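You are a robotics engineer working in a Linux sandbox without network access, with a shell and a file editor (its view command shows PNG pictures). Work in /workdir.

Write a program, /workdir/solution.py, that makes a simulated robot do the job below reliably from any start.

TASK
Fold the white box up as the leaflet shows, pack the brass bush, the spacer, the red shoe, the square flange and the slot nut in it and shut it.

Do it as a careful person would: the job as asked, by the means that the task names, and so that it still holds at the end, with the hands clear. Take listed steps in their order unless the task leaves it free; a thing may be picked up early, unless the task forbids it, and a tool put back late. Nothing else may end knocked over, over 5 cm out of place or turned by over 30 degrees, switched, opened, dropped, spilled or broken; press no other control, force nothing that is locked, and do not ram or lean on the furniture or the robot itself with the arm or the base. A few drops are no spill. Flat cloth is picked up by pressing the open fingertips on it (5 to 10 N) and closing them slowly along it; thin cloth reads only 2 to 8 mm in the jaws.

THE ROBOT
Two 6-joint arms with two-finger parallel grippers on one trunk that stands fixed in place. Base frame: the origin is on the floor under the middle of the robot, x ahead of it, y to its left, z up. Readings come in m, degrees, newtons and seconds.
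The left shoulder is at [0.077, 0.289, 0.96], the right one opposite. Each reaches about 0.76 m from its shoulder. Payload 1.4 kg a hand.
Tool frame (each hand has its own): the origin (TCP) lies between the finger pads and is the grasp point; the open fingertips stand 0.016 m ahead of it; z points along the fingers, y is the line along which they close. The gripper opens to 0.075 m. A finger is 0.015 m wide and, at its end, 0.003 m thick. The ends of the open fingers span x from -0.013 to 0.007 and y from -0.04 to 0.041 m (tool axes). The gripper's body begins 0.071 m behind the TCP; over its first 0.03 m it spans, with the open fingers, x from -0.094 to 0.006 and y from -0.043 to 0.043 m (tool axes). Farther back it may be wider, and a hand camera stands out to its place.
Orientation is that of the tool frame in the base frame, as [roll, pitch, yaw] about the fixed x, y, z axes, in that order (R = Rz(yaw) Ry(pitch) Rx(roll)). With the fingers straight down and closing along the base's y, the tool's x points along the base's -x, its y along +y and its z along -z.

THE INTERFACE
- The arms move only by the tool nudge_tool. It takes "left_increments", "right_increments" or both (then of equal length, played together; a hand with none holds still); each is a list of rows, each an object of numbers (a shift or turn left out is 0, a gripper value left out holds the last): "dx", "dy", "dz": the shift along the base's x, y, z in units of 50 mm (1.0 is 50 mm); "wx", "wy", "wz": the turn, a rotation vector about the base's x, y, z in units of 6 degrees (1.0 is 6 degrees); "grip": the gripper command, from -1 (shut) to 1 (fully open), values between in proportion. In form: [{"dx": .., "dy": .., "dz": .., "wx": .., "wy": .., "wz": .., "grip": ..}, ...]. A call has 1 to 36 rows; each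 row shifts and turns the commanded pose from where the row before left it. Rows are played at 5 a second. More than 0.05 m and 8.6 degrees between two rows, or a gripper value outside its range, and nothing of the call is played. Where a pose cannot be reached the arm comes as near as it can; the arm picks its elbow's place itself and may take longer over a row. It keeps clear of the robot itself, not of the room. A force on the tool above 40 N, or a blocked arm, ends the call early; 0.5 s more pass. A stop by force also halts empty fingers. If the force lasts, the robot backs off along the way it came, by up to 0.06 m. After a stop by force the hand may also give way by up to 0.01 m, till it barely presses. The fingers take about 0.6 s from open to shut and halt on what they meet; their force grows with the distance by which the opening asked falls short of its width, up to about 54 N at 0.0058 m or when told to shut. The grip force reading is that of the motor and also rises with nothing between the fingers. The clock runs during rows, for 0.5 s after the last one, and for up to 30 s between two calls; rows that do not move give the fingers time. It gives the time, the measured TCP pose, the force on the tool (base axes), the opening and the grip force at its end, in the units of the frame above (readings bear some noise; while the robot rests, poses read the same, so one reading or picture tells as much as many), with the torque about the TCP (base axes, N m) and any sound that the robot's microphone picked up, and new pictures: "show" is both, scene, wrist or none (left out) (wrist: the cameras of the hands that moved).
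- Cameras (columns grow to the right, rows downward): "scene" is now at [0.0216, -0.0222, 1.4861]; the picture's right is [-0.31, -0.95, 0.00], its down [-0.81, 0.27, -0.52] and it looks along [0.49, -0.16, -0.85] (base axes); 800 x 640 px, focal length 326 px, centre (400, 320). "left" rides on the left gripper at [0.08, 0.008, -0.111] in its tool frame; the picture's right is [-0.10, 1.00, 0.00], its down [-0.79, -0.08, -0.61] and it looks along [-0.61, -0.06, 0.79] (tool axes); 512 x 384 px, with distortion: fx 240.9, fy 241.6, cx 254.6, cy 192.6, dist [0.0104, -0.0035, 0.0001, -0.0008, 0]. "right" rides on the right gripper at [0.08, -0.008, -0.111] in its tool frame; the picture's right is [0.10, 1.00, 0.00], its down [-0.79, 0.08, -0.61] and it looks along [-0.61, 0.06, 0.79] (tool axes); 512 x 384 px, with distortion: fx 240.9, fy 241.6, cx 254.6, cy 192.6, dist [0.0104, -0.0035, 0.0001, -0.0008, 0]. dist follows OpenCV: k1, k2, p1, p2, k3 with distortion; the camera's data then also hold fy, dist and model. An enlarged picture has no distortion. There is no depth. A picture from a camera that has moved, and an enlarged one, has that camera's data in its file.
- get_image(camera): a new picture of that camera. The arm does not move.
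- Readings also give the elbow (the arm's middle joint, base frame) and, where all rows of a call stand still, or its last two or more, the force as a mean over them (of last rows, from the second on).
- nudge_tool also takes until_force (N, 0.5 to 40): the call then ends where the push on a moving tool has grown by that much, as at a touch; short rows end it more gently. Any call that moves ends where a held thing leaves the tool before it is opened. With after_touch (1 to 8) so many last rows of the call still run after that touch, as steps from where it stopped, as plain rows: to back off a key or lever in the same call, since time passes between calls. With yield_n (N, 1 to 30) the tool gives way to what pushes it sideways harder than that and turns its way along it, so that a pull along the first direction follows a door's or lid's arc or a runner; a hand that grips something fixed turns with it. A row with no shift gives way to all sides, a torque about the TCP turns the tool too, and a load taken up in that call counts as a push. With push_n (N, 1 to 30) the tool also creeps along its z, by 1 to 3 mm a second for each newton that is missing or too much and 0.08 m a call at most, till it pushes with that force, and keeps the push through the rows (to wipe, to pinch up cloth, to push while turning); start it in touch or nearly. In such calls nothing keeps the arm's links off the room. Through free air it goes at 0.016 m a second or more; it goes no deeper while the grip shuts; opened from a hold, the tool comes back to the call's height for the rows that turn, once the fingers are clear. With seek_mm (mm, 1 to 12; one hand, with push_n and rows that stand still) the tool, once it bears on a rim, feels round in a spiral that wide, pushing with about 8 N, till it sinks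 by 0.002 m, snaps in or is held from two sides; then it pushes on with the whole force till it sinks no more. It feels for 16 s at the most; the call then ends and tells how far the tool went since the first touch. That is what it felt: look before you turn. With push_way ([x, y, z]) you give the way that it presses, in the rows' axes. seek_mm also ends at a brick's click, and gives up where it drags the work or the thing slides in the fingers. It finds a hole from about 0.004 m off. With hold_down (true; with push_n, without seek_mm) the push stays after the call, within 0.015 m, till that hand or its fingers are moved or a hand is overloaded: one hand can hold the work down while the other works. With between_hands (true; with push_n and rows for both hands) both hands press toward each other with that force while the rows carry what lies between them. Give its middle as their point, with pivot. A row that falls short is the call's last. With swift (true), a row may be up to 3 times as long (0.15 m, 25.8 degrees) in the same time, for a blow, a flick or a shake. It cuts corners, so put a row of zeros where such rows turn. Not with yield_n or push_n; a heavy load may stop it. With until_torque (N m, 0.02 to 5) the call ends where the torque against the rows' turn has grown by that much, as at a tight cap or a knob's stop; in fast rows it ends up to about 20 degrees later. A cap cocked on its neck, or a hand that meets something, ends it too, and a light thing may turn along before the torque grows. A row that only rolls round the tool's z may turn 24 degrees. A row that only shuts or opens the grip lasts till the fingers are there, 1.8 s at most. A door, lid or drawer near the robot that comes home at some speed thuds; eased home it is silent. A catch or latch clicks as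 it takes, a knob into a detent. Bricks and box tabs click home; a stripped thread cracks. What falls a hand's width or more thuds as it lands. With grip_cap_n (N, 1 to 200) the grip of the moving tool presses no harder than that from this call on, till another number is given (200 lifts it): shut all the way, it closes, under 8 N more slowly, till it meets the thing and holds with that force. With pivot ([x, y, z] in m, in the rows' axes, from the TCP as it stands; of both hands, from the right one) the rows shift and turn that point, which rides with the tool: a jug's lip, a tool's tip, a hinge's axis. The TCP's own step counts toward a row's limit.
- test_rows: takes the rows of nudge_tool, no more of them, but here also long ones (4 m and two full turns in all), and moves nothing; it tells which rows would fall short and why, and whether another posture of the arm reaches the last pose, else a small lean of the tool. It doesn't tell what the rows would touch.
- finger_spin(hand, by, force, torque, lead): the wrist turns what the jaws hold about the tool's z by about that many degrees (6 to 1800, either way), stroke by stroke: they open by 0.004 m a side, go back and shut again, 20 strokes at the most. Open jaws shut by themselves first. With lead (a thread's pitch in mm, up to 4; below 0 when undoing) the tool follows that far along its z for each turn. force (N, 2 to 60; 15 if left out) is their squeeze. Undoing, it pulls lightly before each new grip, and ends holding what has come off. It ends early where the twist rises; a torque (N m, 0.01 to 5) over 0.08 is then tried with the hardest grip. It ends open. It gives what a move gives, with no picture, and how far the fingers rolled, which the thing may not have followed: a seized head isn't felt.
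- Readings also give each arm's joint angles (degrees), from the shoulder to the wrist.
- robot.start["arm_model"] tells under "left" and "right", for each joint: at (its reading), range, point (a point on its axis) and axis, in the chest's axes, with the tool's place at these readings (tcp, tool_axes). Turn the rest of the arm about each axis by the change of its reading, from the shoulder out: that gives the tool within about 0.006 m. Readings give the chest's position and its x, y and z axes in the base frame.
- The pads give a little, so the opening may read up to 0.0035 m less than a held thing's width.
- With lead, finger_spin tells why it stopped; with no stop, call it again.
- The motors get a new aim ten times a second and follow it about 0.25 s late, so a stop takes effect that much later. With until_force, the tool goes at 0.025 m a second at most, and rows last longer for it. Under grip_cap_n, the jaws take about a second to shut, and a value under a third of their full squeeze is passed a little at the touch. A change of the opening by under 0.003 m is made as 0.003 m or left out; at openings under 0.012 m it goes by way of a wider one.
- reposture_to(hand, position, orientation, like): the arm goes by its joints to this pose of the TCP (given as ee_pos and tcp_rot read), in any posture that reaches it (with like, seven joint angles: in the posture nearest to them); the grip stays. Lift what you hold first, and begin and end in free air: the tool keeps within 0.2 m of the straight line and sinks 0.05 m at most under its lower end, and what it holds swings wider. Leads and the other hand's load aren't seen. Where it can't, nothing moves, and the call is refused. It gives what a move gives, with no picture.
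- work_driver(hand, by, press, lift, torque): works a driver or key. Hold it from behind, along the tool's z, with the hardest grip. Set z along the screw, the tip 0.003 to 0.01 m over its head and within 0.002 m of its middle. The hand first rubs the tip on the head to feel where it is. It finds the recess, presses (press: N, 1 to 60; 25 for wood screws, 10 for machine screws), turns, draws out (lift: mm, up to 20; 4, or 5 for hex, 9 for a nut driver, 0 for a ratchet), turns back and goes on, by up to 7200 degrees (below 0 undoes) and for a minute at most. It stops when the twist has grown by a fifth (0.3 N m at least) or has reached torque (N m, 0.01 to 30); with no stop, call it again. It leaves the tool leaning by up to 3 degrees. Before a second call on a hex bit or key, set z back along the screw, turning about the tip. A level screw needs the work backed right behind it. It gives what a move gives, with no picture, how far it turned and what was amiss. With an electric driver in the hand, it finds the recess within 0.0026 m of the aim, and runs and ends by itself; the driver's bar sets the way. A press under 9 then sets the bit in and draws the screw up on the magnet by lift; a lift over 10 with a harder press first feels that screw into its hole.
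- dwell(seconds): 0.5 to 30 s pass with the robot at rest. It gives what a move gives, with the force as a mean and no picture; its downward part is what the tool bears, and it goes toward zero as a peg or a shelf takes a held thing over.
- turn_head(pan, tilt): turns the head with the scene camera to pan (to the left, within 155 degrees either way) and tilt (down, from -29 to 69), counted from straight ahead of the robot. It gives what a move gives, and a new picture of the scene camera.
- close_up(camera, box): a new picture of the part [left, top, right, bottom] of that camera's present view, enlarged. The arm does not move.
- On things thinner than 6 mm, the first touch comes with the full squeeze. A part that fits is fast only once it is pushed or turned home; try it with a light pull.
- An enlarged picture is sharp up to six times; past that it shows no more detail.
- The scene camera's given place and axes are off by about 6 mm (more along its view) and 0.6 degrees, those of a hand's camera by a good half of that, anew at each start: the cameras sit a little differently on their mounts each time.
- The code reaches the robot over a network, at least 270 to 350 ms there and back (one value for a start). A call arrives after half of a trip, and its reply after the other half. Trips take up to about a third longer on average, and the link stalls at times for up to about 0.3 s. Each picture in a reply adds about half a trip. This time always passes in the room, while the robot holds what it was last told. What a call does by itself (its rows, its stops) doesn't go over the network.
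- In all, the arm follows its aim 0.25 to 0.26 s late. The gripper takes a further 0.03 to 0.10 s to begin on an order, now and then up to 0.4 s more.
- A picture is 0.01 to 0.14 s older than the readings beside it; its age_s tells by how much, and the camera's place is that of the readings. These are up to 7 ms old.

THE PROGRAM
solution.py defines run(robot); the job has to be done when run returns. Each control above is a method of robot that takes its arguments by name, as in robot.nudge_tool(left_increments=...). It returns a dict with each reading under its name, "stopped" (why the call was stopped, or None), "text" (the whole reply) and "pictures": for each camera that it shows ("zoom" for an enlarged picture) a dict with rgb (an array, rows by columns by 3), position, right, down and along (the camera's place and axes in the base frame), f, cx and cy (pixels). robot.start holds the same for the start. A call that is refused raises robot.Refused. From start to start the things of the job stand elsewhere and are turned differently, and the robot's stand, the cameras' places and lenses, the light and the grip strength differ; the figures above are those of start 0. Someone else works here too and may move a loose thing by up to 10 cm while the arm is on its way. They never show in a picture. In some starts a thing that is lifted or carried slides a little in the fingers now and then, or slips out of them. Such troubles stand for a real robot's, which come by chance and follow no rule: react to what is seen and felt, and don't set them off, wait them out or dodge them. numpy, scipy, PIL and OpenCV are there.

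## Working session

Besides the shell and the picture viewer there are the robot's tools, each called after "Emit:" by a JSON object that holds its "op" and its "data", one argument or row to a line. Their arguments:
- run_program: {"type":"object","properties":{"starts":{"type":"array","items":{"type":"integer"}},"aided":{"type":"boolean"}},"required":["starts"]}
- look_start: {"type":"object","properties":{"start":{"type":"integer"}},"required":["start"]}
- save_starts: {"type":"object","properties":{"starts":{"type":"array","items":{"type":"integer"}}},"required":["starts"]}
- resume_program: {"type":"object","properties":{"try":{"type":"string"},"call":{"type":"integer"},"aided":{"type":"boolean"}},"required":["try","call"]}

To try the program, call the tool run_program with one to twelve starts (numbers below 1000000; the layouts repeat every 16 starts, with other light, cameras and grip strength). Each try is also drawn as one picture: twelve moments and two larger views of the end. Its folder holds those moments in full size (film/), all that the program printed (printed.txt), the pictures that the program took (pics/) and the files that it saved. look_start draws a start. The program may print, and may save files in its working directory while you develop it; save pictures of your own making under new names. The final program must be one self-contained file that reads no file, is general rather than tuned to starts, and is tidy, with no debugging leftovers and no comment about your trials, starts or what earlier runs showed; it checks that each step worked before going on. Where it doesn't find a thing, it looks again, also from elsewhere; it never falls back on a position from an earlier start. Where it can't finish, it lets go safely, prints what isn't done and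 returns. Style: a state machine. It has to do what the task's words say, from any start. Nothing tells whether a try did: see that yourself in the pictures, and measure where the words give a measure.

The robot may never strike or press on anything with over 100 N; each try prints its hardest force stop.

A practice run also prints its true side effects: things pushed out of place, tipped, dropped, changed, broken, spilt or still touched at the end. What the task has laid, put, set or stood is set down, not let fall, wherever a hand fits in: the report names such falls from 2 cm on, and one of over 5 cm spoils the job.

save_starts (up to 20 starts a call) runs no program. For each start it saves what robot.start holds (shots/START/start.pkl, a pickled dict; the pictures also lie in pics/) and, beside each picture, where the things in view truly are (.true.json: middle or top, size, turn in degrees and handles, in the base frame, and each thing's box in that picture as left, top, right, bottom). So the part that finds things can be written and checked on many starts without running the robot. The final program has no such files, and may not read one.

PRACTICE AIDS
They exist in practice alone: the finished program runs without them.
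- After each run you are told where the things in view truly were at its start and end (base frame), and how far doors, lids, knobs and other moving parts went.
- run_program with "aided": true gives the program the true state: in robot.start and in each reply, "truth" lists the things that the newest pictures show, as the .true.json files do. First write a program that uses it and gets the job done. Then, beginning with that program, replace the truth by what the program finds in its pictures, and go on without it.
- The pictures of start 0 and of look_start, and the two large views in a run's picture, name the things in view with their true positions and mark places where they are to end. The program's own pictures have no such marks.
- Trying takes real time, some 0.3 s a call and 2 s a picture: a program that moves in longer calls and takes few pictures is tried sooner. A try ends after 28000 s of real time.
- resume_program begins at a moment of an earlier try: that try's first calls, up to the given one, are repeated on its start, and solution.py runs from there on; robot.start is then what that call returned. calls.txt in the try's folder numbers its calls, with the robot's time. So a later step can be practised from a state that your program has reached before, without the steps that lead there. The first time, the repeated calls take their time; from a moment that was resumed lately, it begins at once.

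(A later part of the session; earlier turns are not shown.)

```bash
cd /workdir && ls dev dev/src runs | head -100
```

```text
dev:
__pycache__
build.py
core.py
fake.py
harness.py
job.py
kin.py
sheet.py
src
th7.pkl
vis.py

dev/src:
a_base.py
b_box.py
c_vision.py
d_cell.py
e_job.py

runs:
002_start1
003_start0
004_start0
005_start0
006_start7
007_start7
008_start7
009_start7
010_start7
011_start7
012_start7
013_start7
014_start7
015_start7
016_start7
017_start7
018_start7
019_start7
020_start7
021_start7
022_start7
023_start12
```

```bash
cd /workdir/dev && cat src/a_base.py src/b_box.py
```

```text
"""Folds the white mailer box, packs five parts in it and shuts it.

The box frame has its origin on the table under the middle of the floor, Y toward the front wall and
Z up. Places in it are given in millimetres, places in the base frame in metres, angles in degrees.
"""
from collections import namedtuple

import cv2
import numpy as np
from scipy.ndimage import gaussian_filter, map_coordinates
from scipy.optimize import least_squares
from scipy.spatial.transform import Rotation

X, Y, Z = np.eye(3)


class Setback(Exception):
    """A step did not work; it may be tried again."""


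# ---------------------------------------------------------------------------------------- geometry

def vec(*values):
    return np.array(values, float)


def unit(v):
    return v / np.linalg.norm(v)


def sin(degrees):
    return np.sin(np.radians(degrees))


def cos(degrees):
    return np.cos(np.radians(degrees))


def wrap(degrees, period=360):
    return (degrees + period / 2) % period - period / 2


def skew(v):
    return np.array([[0, -v[2], v[1]], [v[2], 0, -v[0]], [-v[1], v[0], 0]])


def exp_rot(v):
    return cv2.Rodrigues(np.array(v, float))[0]


def log_rot(R):
    return Rotation.from_matrix(R).as_rotvec()


def turn(axis, degrees):
    return exp_rot(axis * np.radians(degrees))


def tilt(toward, degrees):
    """The turn that swings hanging fingers toward a level direction."""
    return turn(np.cross(toward, Z), degrees)


def hanging(x_axis):
    """Tool orientation with the fingers straight down."""
    return np.c_[x_axis, np.cross(-Z, x_axis), -Z]


def corners(xs, ys, zs):
    return np.array([(x, y, z) for x in xs for y in ys for z in zs], float)


# -------------------------------------------------------------------------------------------- arms

OPEN = 75

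# A tool pose in the base frame, the opening in mm (None keeps it) and the wrench that the tool exerts.
Way = namedtuple("Way", "p R gap load", defaults=(None, np.zeros(6)))


def fingertip(R, y=0.0):
    """The lowest point of a finger's end (tool axes, mm) at the place y along the jaws."""
    return vec(np.clip(-40 * R[2, 0], -6, 6), y, 16)


def hand_hulls(gap):
    """Convex pieces of a hand (tool axes, mm): two fingers, rail, motor and camera."""
    sections = ((16, -6, 6.5, 0, 3), (-35, -53, 7, 1, 17), (-54, -95, 7.5, 2, 24), (-72, -95, 7.5, 2, 27))
    fingers = [np.vstack([corners((x0, x1), (side * (gap / 2 + y0), side * (gap / 2 + y1)), (z,))
                          for z, x0, x1, y0, y1 in sections]) for side in (1, -1)]
    return fingers + [corners((-95, 8), (-43, 43), (-92, -65)), corners((-74, -14), (-30, 30), (-190, -92)),
                      corners((-14, 95), (-20, 20), (-132, -100))]


class Arm:
    """Kinematics of one arm, a fitted model of how it differs from its readings, and its command."""

    JOINTS = [0, 1, 3, 4, 5, 6]
    STIFFNESS = vec(320, 360, 320, 16, 14, 10)
    SEED = vec(20, 20, 100, 50, 90, 0)

    def __init__(self, name, start):
        model, chest = start["arm_model"][name], vec(*start["chest position"])
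        self.name = name
        self.zero, self.range, self.points, axes = (
            np.array(model[key], float)[self.JOINTS] for key in ("at", "range", "point", "axis"))
        self.points += chest
        self.axes = axes / np.linalg.norm(axes, axis=1)[:, None]
        self.tcp = model["tcp"] + chest
        self.tool = Rotation.from_matrix(np.transpose(model["tool_axes"])).as_matrix()
        self.errors = np.zeros(24)
        self.views = []
        self.update(start)
        self.yield_command()

    def update(self, reply):
        self.q = vec(*reply[self.name + "_joint angles"])[self.JOINTS]
        self.gap = 1000 * reply[self.name + "_finger_gap"]
        self.read = (vec(*reply[self.name + "_ee_pos"]),
                     Rotation.from_euler("xyz", reply[self.name + "_tcp_rot"], degrees=True).as_matrix())

    def yield_command(self):
        """Takes the present pose as the commanded one, as the robot does after a stop."""
        self.command, self.aim = self.read, self.pose()

    def pose(self):
        error = self.error(self.q)
        return Way(self.read[0] + error[3:], exp_rot(error[:3]) @ self.read[1])

    def chain(self, q):
        R, t, points, axes = np.eye(3), np.zeros(3), [], []
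        for point, axis, angle in zip(self.points, self.axes, np.radians(q - self.zero)):
            points.append(R @ point + t)
            axes.append(R @ axis)
            step = exp_rot(axes[-1] * angle)
            R, t = step @ R, step @ (t - points[-1]) + points[-1]
        p, points, axes = R @ self.tcp + t, np.array(points), np.array(axes)
        return p, R @ self.tool, points, np.vstack([np.cross(axes, p - points).T, axes.T])

    def solve(self, p, R, q=SEED):
        """Joint angles for a pose as read, and whether they reach it."""
        weight = vec(1, 1, 1, 0.2, 0.2, 0.2)
        for _ in range(60):
            now_p, now_R, _, J = self.chain(q)
            miss = weight * np.r_[p - now_p, log_rot(R @ now_R.T)]
            if np.linalg.norm(miss) < 1e-4:
                break
            J = J * weight[:, None]
            step = np.degrees(J.T @ np.linalg.solve(J @ J.T + 1e-4 * np.eye(6), miss))
            q, before = np.clip(q + step * min(1, 20 / np.abs(step).max()), *self.range.T), q
            if np.abs(q - before).max() < 1e-2:
                break
        return q, np.linalg.norm(miss) < 1e-3

    def basis(self, q):
        """Turn and shift of the hand per unit of joint offset, sag, shoulder error and camera mount."""
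        p, R, points, J = self.chain(q)
        masses = ((1, 1.3, points[1:3].mean(0)), (2, 1.0, points[2:4].mean(0)), (3, 0.45, points[4]),
                  (4, 0.4, points[5]), (5, 0.7, p + R @ vec(-0.04, 0, -0.09)))
        gravity = [sum(-9.8 * mass * (at - points[j]) @ np.cross(Z, J[3:, j]) for link, mass, at in masses
                       if link >= j) for j in range(6)]
        J, one, none = np.roll(J, 3, 0), np.eye(3), np.zeros((3, 3))
        return np.hstack([J * 0.03, J * gravity * [0, 0.001, 0.001, 0.008, 0.008, 0.008],
                          np.vstack([one, -skew(p - self.points[0])]) * 0.012, np.vstack([none, one]) * 0.008,
                          np.vstack([R, skew(R @ vec(0.08, 0, -0.111)) @ R]) * 0.006, np.vstack([none, R]) * 0.005])

    def error(self, q):
        return self.basis(q)[:, :18] @ self.errors[:18]

    def learn(self, correction, weight):
        """Refits the error model with one more measured correction of the hand camera's pose."""
        self.views.append((weight @ self.basis(self.q), weight @ correction))
        A, b = (np.concatenate(part) for part in zip(*self.views))
        self.errors = np.linalg.solve(A.T @ A + np.eye(len(self.errors)), A.T @ b)

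    def order(self, way, q=SEED):
        """The pose to command so that the tool truly stands at a way and exerts its load."""
        for _ in range(2):
            error = self.error(q)
            p, R = way.p - error[3:], exp_rot(-error[:3]) @ way.R
            q, reached = self.solve(p, R, q)
        J = self.chain(q)[3]
        give = J @ (J.T @ way.load / self.STIFFNESS)
        return (p + give[:3], exp_rot(give[3:]) @ R), q, reached

    def margin(self, ways):
        """The least room in degrees that the joints have at these ways; below zero if out of reach."""
        least, q = 90.0, self.SEED
        for way in ways:
            _, q, reached = self.order(way, q)
            if not reached:
                return -1.0
            least = min(least, *(q - self.range[:, 0]), *(self.range[:, 1] - q), q[2] - 20)
        return least

    def above(self, way, height):
        """An unloaded way some millimetres over this one, drawn toward the shoulder where reach is short."""
        inward = unit((self.points[0] - way.p) * (1, 1, 0))
        options = [Way(way.p + (Z + share * inward) * height / 1000, way.R, way.gap) for share in (0, 0.15, 0.3, 0.6)]
        return next((option for option in options if self.margin([option]) > 3), options[-1])

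    def effort(self):
        """The force that the tool exerts, from how far the joints give."""
        J = self.chain(self.q)[3]
        lag = np.r_[self.command[0] - self.read[0], log_rot(self.command[1] @ self.read[1].T)]
        weight = 1 / vec(0.8, 1.0, 0.8, 0.15, 0.12, 0.1)
        torque = self.STIFFNESS * np.linalg.solve(J, lag)
        return np.linalg.lstsq(J[:3].T * weight[:, None], torque * weight, rcond=None)[0]


# --------------------------------------------------------------------------------------------- box

CARD = 2.8
Panel = namedtuple("Panel", "parent hinge out outline")


def make_panels():
    """The flat blank: each panel's parent, a point of its crease, the way it sticks out, its outline."""
    def both(half):
        return half + [(-x, y) for x, y in half[::-1]]

    panels = {
        "floor": (None, (0, 0), Y, both([(86.5, -81.5), (86.5, 81.5)])),
        "front": ("floor", (0, 81.5), Y, both([(87, 81.5), (87, 130.7)])),
        "top": ("front", (0, 130.7), Y, both([(83.4, 130.7), (83.4, 137.4)])),
        "inner": ("top", (0, 137.4), Y,
                  both([(83.4, 137.4), (81.2, 183.7), (65, 183.7), (63, 186.6), (31, 186.6), (29, 183.7)])),
        "back": ("floor", (0, -81.5), -Y, both([(86.5, -130.9), (86.5, -81.5)])),
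        "lid": ("back", (0, -130.9), -Y, both([(82.5, -284), (82.5, -130.9)])),
        "tuck": ("lid", (0, -284), -Y, both([(65.4, -323), (76.4, -284)]))}
    for sign, side in ((1, "far"), (-1, "near")):
        for name, parent, (hinge_x, hinge_y), out, outline in (
                (side, "floor", (86.5, 0), sign * X, [(86.5, -78.5), (135.7, -78.5), (135.7, 78.5), (86.5, 78.5)]),
                (side + " front ear", side, (86.5, 78.5), Y,
                 [(89.7, 78.5), (133.7, 78.5), (133.7, 117.5), (124.3, 137.6), (89.7, 137.6)]),
                (side + " back ear", side, (86.5, -78.5), -Y,
                 [(89.7, -135), (124.3, -135), (133.7, -114.5), (133.7, -78.5), (89.7, -78.5)]),
                (side + " wing", "lid", (82.5, -215), sign * X,
                 [(82.5, -136.5), (82.5, -277), (122.6, -261), (122.6, -181), (114, -165), (106, -153),
                  (98, -145), (90, -139.5)])):
            panels[name] = (parent, (sign * hinge_x, hinge_y), out, [(sign * x, y) for x, y in outline][::sign])
    return {name: Panel(parent, vec(*hinge, CARD / 2), out, np.array(outline, "f4"))
            for name, (parent, hinge, out, outline) in panels.items()}


def make_rim(step=3):
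    """Points on the panels' outlines: panel number, place, outward normal and whether the card is cut there."""
    slots = [np.array([(x - 18, 72.4), (x - 18, 76.7), (x + 18, 76.7), (x + 18, 72.4)], "f4") for x in (47, -47)]
    rim = []
    for number, outline in [*enumerate(panel.outline for panel in PANELS.values()), *((0, slot) for slot in slots)]:
        for a, b in zip(outline, np.roll(outline, -1, 0)):
            count = int(np.linalg.norm(b - a) / step)
            normal = unit(b - a)[::-1] * (1, -1)
            for k in range(count):
                point = a + (b - a) * (k + 0.5) / count
                beyond = tuple(map(float, point + 0.6 * normal))
                cut = any(outline is slot for slot in slots) or all(
                    cv2.pointPolygonTest(panel.outline, beyond, False) < 0 for panel in PANELS.values())
                rim.append((number, *point, *normal, cut))
    rim = np.array(rim)
    flat = np.zeros((len(rim), 1))
    return rim[:, 0].astype(int), np.c_[rim[:, 1:3], flat + CARD / 2], np.c_[rim[:, 3:5], flat], rim[:, 5] > 0


def make_chart():
    """The number of the panel at each millimetre of the flat blank, 255 beside it."""
    chart = np.full((700, 700), 255, "u1")
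    for number, panel in enumerate(PANELS.values()):
        cv2.fillPoly(chart, [((panel.outline + 350) * 16).astype("i4")], number, shift=4)
    return chart


PANELS = make_panels()
RIM_PANEL, RIM_POINT, RIM_NORMAL, RIM_CUT = make_rim()
CHART = make_chart()


def set_after(peak):
    """The angle that a crease keeps after it was bent this far."""
    return 0.6 * max(peak - 15, 0)


def crease_moment(angle, length):
    """N mm that it takes to bend a crease of this length on beyond an angle."""
    return 1.2 * length * np.radians(0.4 * angle + 9)


class Box:
    """Where the box stands and how far each crease is bent."""

    def __init__(self, x, y, yaw, table, angles=None):
        self.origin, self.yaw, self.R = vec(x, y, table), yaw, turn(Z, yaw)
        self.angles = dict(angles or {})

    def changed(self, shift=(0, 0, 0), **angles):
        return Box(*(self.origin[:2] + shift[:2]), self.yaw + shift[2], self.origin[2], {**self.angles, **angles})

    def place(self, point):
        return self.origin + point @ self.R.T / 1000

    def local(self, p):
        return 1000 * (p - self.origin) @ self.R

    def way(self, point, R, tip, force=np.zeros(3), gap=None):
        """The way that puts a point of the tool (tip) on a point of the box and exerts a force there."""
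        R, force = self.R @ R, self.R @ force
        lever = R @ tip / 1000
        return Way(self.place(point) - lever, R, gap, np.r_[force, np.cross(lever, force)])

    def frames(self):
        """For each panel the turn and shift from the flat blank to its present place in the box frame."""
        frames = {None: (np.eye(3), np.zeros(3))}
        for name, panel in PANELS.items():
            R, t = frames[panel.parent]
            bend = tilt(panel.out, self.angles.get(name, 0))
            frames[name] = R @ bend, R @ (panel.hinge - bend @ panel.hinge) + t
        return tuple(np.array(part) for part in zip(*(frames[name] for name in PANELS)))

    def covers(self, eye, targets):
        """For rays from the eye to targets (box frame), the share of the way at which they first meet card."""
        first = np.full(len(targets), np.inf)
        for number, (R, t) in enumerate(zip(*self.frames())):
            start, along = (eye - t) @ R, (targets - eye) @ R
            share = (CARD / 2 * (1 + np.sign(start[2] - CARD / 2)) - start[2]) / (along[:, 2] + 1e-9)
            column, row = np.clip(np.round(start[:2] + share[:, None] * along[:, :2]) + 350, 0, 699).astype(int).T
            first = np.where((CHART[row, column] == number) & (share > 0), np.minimum(first, share), first)
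        return first
```

```bash
cd /workdir/dev && cat src/c_vision.py src/d_cell.py
```

```text
# ------------------------------------------------------------------------------------------ vision

def project(camera, points):
    ray = (points - camera["position"]) @ np.c_[camera["right"], camera["down"], camera["along"]]
    depth = np.maximum(ray[..., 2], 1e-3)
    x, y = ray[..., 0] / depth, ray[..., 1] / depth
    if "dist" in camera:
        k1, k2, p1, p2 = camera["dist"][:4]
        r = np.minimum(x * x + y * y, 4)
        grow = 1 + k1 * r + k2 * r * r
        x, y = x * grow + 2 * p1 * x * y + p2 * (r + 2 * x * x), y * grow + p1 * (r + 2 * y * y) + 2 * p2 * x * y
    return np.stack([camera["cx"] - 0.5 + camera["f"] * x, camera["cy"] - 0.5 + camera.get("fy", camera["f"]) * y], -1)


def corrected(camera, correction, about):
    """The camera turned about a point by the first three numbers and shifted by the last three."""
    R = exp_rot(correction[:3])
    return dict(camera, position=R @ (camera["position"] - about) + about + correction[3:],
                **{axis: R @ camera[axis] for axis in ("right", "down", "along")})


def sample(image, uv):
    return map_coordinates(image, [uv[..., 1], uv[..., 0]], order=1, mode="nearest")


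def paint_hull(mask, camera, points):
    ahead = (points - camera["position"]) @ camera["along"] > 0.01
    if ahead.sum() > 2:
        hull = cv2.convexHull(np.clip(project(camera, points[ahead]), -2e4, 2e4).astype("i4"))
        cv2.fillConvexPoly(mask, hull, 1)


class View:
    """A picture with its camera's best known pose and a mask of what the robot itself hides."""

    def __init__(self, camera, hulls):
        self.camera = camera
        self.white = np.log(gaussian_filter(camera["rgb"][..., 2].astype("f4"), 0.7) + 12)
        hidden = np.zeros(self.white.shape, "u1")
        for hull in hulls:
            paint_hull(hidden, camera, hull)
        self.hidden = cv2.dilate(hidden, np.ones((15, 15), "u1"))
        self.hidden[:4] = self.hidden[-4:] = self.hidden[:, :4] = self.hidden[:, -4:] = 1

    def shows(self, uv):
        return sample(self.hidden, uv) == 0

    def rim(self, box, chosen, outward=0.0):
        """Places of rim points on the faces that are turned to the camera, in the box frame."""
        R, t = (part[RIM_PANEL[chosen]] for part in box.frames())
        points = np.einsum("nij,nj->ni", R, RIM_POINT[chosen] + outward * RIM_NORMAL[chosen]) + t
        facing = np.sign(((box.local(self.camera["position"]) - points) * R[:, :, 2]).sum(1))
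        return points + R[:, :, 2] * facing[:, None] * CARD / 2

    def outline(self, box):
        """The rim points at which white card should be seen to end."""
        eye, every = box.local(self.camera["position"]), np.arange(len(RIM_PANEL))
        points, beyond = self.rim(box, every), self.rim(box, every, 4.0)
        sight = eye - points
        distance = np.linalg.norm(sight, axis=1)
        in_view = (1 - box.covers(eye, points)) * distance < 4
        normal = box.frames()[0][RIM_PANEL, :, 2]
        broad = np.abs((sight * normal).sum(1)) > 0.12 * distance
        cut_shows = RIM_CUT & ((sight * (beyond - points)).sum(1) > 1.4 * distance)
        return every[in_view & broad & (cut_shows | np.isinf(box.covers(eye, beyond)))]

    def contrast(self, box, chosen, width, camera=None):
        """How much whiter the picture is inside than outside at each rim point; nan where it is hidden."""
        inner, outer = (project(camera or self.camera, box.place(self.rim(box, chosen, outward)))
                        for outward in (-width, width))
        step = np.clip(sample(self.white, inner) - sample(self.white, outer), -0.3, 0.3) / 0.3
        return np.where(self.shows(inner) & self.shows(outer), step, np.nan)

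    def edges(self, box, camera, reach):
        """The rim points that have an edge within reach (pixels), with that edge's place and normal."""
        chosen = self.outline(box)
        points, beyond = self.rim(box, chosen), self.rim(box, chosen, 1.0)
        along = np.cross(box.frames()[0][RIM_PANEL[chosen], :, 2], beyond - points)
        uv, uv_along, uv_beyond = (project(camera, box.place(p)) for p in (points, points + along, beyond))
        normal = (uv_along - uv)[:, ::-1] * (1, -1)
        normal *= np.sign(((uv_beyond - uv) * normal).sum(1, keepdims=True)) / (
            np.linalg.norm(normal, axis=1, keepdims=True) + 1e-9)
        offsets = np.arange(-reach - 1, reach + 1.01, 0.5)
        profile = sample(self.white, uv[:, None] + offsets[None, :, None] * normal[:, None])
        drop, offsets = profile[:, :-4] - profile[:, 4:], offsets[2:-2]
        peaks = (drop >= np.roll(drop, 1, 1)) & (drop >= np.roll(drop, -1, 1))
        best = np.argmax(np.minimum(drop, 0.35) * np.exp(-0.5 * (offsets / reach) ** 2) * peaks, 1)
        best = best.clip(1, len(offsets) - 2)
        before, peak, after = (drop[np.arange(len(best)), best + k] for k in (-1, 0, 1))
        offset = offsets[best] + 0.25 * np.clip((before - after) / np.minimum(before - 2 * peak + after, -1e-6), -2, 2)
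        found = self.shows(uv) & (peak > 0.08)
        return chosen[found], (uv + offset[:, None] * normal)[found], normal[found], self.shows(uv).sum()

    def fit(self, model, spread, coarse):
        """Fits numbers of known spread so that model(numbers) = (box, camera) matches the picture's edges.

        Returns the numbers, their information matrix and the share of the outline that matched.
        """
        numbers, width = np.zeros(len(spread)), spread / 2
        chosen, random = self.outline(model(numbers)[0])[::2], np.random.default_rng(0)
        for band in (12, 9, 6, 4) if coarse else ():
            tries = numbers + random.normal(size=(120, len(spread))) * width * (np.arange(120) > 0)[:, None]
            scores = [np.nansum(self.contrast(box, chosen, band, camera)) for box, camera in map(model, tries)]
            best = tries[np.argsort(scores)[-12:]]
            numbers, width = best.mean(0), best.std(0) * 1.1
        for reach in (10, 8, 6, 4, 3, 2):
            chosen, target, normal, expected = self.edges(*model(numbers), reach)
            if len(chosen) < 30:
                return numbers, np.diag(spread ** -2), 0.0

            def misses(scaled):
                box, camera = model(scaled * spread)
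                uv = project(camera, box.place(self.rim(box, chosen)))
                return np.r_[((uv - target) * normal).sum(1), scaled]

            result = least_squares(misses, numbers / spread, loss="cauchy", f_scale=reach / 4, max_nfev=8)
            numbers = result.x * spread
        jacobian = result.jac / spread
        return numbers, jacobian.T @ jacobian, (np.abs(result.fun[:len(chosen)]) < 1.2).sum() / expected


# ------------------------------------------------------------------------------------------ motion

class Cell:
    """The robot: moves along ways and pictures with corrected cameras."""

    def __init__(self, robot):
        self.robot = robot
        self.left, self.right = Arm("left", robot.start), Arm("right", robot.start)
        self.arms = self.left, self.right
        self.scene = robot.start["pictures"]["scene"]
        self.scene_error = np.zeros(6)

    def call(self, control, **arguments):
        try:
            reply = getattr(self.robot, control)(**arguments)
        except self.robot.Refused as refusal:
            raise Setback(f"{control} was refused: {refusal}") from None
        if "left_ee_pos" in reply:
            for arm in self.arms:
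                arm.update(reply)
        return reply

    def move(self, arm, ways, step=30, swing=7, rest=0, **options):
        """Goes through the ways on straight lines, by at most step (mm) and swing (degrees) a row."""
        rows, stations, start, q, command = [], [], arm.aim, arm.q, arm.command
        for goal in ways:
            shift, spin, load = goal.p - start.p, log_rot(goal.R @ start.R.T), goal.load - start.load
            count = int(0.98 + max(0.5, 1000 * np.linalg.norm(shift) / step, np.degrees(np.linalg.norm(spin)) / swing,
                                   np.linalg.norm(load[:3]) / 5))
            for share in np.arange(1, count + 1) / count:
                way = Way(start.p + share * shift, exp_rot(share * spin) @ start.R, None, start.load + share * load)
                order, q, reached = arm.order(way, q)
                if not reached:
                    raise Setback(f"the {arm.name} arm cannot reach far enough")
                delta = np.r_[(order[0] - command[0]) / 0.05, np.degrees(log_rot(order[1] @ command[1].T)) / 6]
                parts = int(1.02 + max(np.linalg.norm(delta[:3]), np.linalg.norm(delta[3:]) / 1.4))
                row = dict(zip(("dx", "dy", "dz", "wx", "wy", "wz"), map(float, delta / parts)))
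                if goal.gap is not None:
                    row["grip"] = float(np.clip(2 * goal.gap / OPEN - 1, -1, 1))
                command = order
                rows.append([row] * parts)
                stations.append((order, way))
            start = goal
        rows[-1] += [{}] * rest
        batch = []
        for k, group in enumerate(rows):
            batch += group
            if k + 1 == len(rows) or len(batch) + len(rows[k + 1]) > 36:
                reply = self.call("nudge_tool", **{arm.name + "_increments": batch}, **options)
                trouble = reply["stopped"] or next((f"{key}: {reply[key]}" for key in reply if "reach" in key), None)
                if trouble:
                    arm.yield_command()
                    raise Setback(f"the {arm.name} arm stopped ({trouble})")
                (arm.command, arm.aim), batch = stations[k], []

    def travel(self, arm, goal, then=(), **options):
        """Swings the joints evenly to a way in free air, without dipping under the line between the ends."""
        def lowest(way):
            return way.p[2] + (np.vstack(hand_hulls(OPEN)) @ way.R[2]).min() / 1000

        _, end, reached = arm.order(goal)
        if not reached:
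            raise Setback(f"the {arm.name} arm cannot reach far enough")
        begin, ways = arm.order(arm.aim, arm.q)[1], []
        count = int(np.abs(end - begin).max() / 12) + 1
        for share in np.arange(1, count) / count:
            q = begin + share * (end - begin)
            (p, R), error = arm.chain(q)[:2], arm.error(q)
            way = Way(p + error[3:], exp_rot(error[:3]) @ R, goal.gap)
            dip = (1 - share) * lowest(arm.aim) + share * lowest(goal) - lowest(way)
            raised = way._replace(p=way.p + Z * max(dip, 0))
            ways.append(raised if arm.order(raised, q)[2] else way)
        self.move(arm, [*ways, goal], step=40, **options)
        if then:
            self.move(arm, then)

    def rise(self, arm, height):
        """Takes the load off, then lifts the hand by some millimetres."""
        eased = [arm.aim._replace(load=np.zeros(6))] * 2 if arm.aim.load.any() else []
        self.move(arm, [*eased, arm.above(arm.aim, height)])

    def park(self, arm):
        """Swings the arm out to its side, where it hides nothing from the scene camera."""
        self.travel(arm, Way(*arm.chain(vec(-45, 0, 95, 72, 90, 0))[:2]))

    def hulls(self):
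        """Convex pieces of both arms in the base frame."""
        cube, pieces = corners(*[(-0.045, 0.045)] * 3), []
        for arm in self.arms:
            hand, joints = arm.pose(), arm.chain(arm.q)[2]
            pieces += [hand.p + hull @ hand.R.T / 1000 for hull in hand_hulls(arm.gap)]
            pieces += [np.vstack([a + cube, b + cube]) for a, b in zip(joints[1:-1], joints[2:])]
        return pieces

    def hand_view(self, arm):
        camera = self.call("get_image", camera=arm.name)["pictures"][arm.name]
        own, hulls = 9 * self.arms.index(arm), self.hulls()
        return View(corrected(camera, arm.basis(arm.q) @ arm.errors, arm.read[0]),
                    hulls[own:own + 3] + hulls[9 - own:18 - own])

    def scene_view(self, middle=None, radius=0.0):
        """A new picture of the scene camera, or of its part round a point."""
        if middle is None:
            camera = self.call("get_image", camera="scene")["pictures"]["scene"]
        else:
            half = self.scene["f"] * radius / np.linalg.norm(middle - self.scene["position"])
            u, v = project(self.scene, middle)
            window = [float(edge) for edge in (u - half, v - 0.8 * half, u + half, v + 0.8 * half)]
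            camera = self.call("close_up", camera="scene", box=window)["pictures"]["zoom"]
        return View(corrected(camera, self.scene_error, self.scene["position"]), self.hulls())

    def face(self, point):
        """Turns the head to a point."""
        ray = point - self.scene["position"]
        pan, down = np.degrees([np.arctan2(ray[1], ray[0]), np.arctan2(-ray[2], np.hypot(*ray[:2]))])
        self.scene = self.call("turn_head", pan=float(pan), tilt=float(min(down, 69)))["pictures"]["scene"]
```

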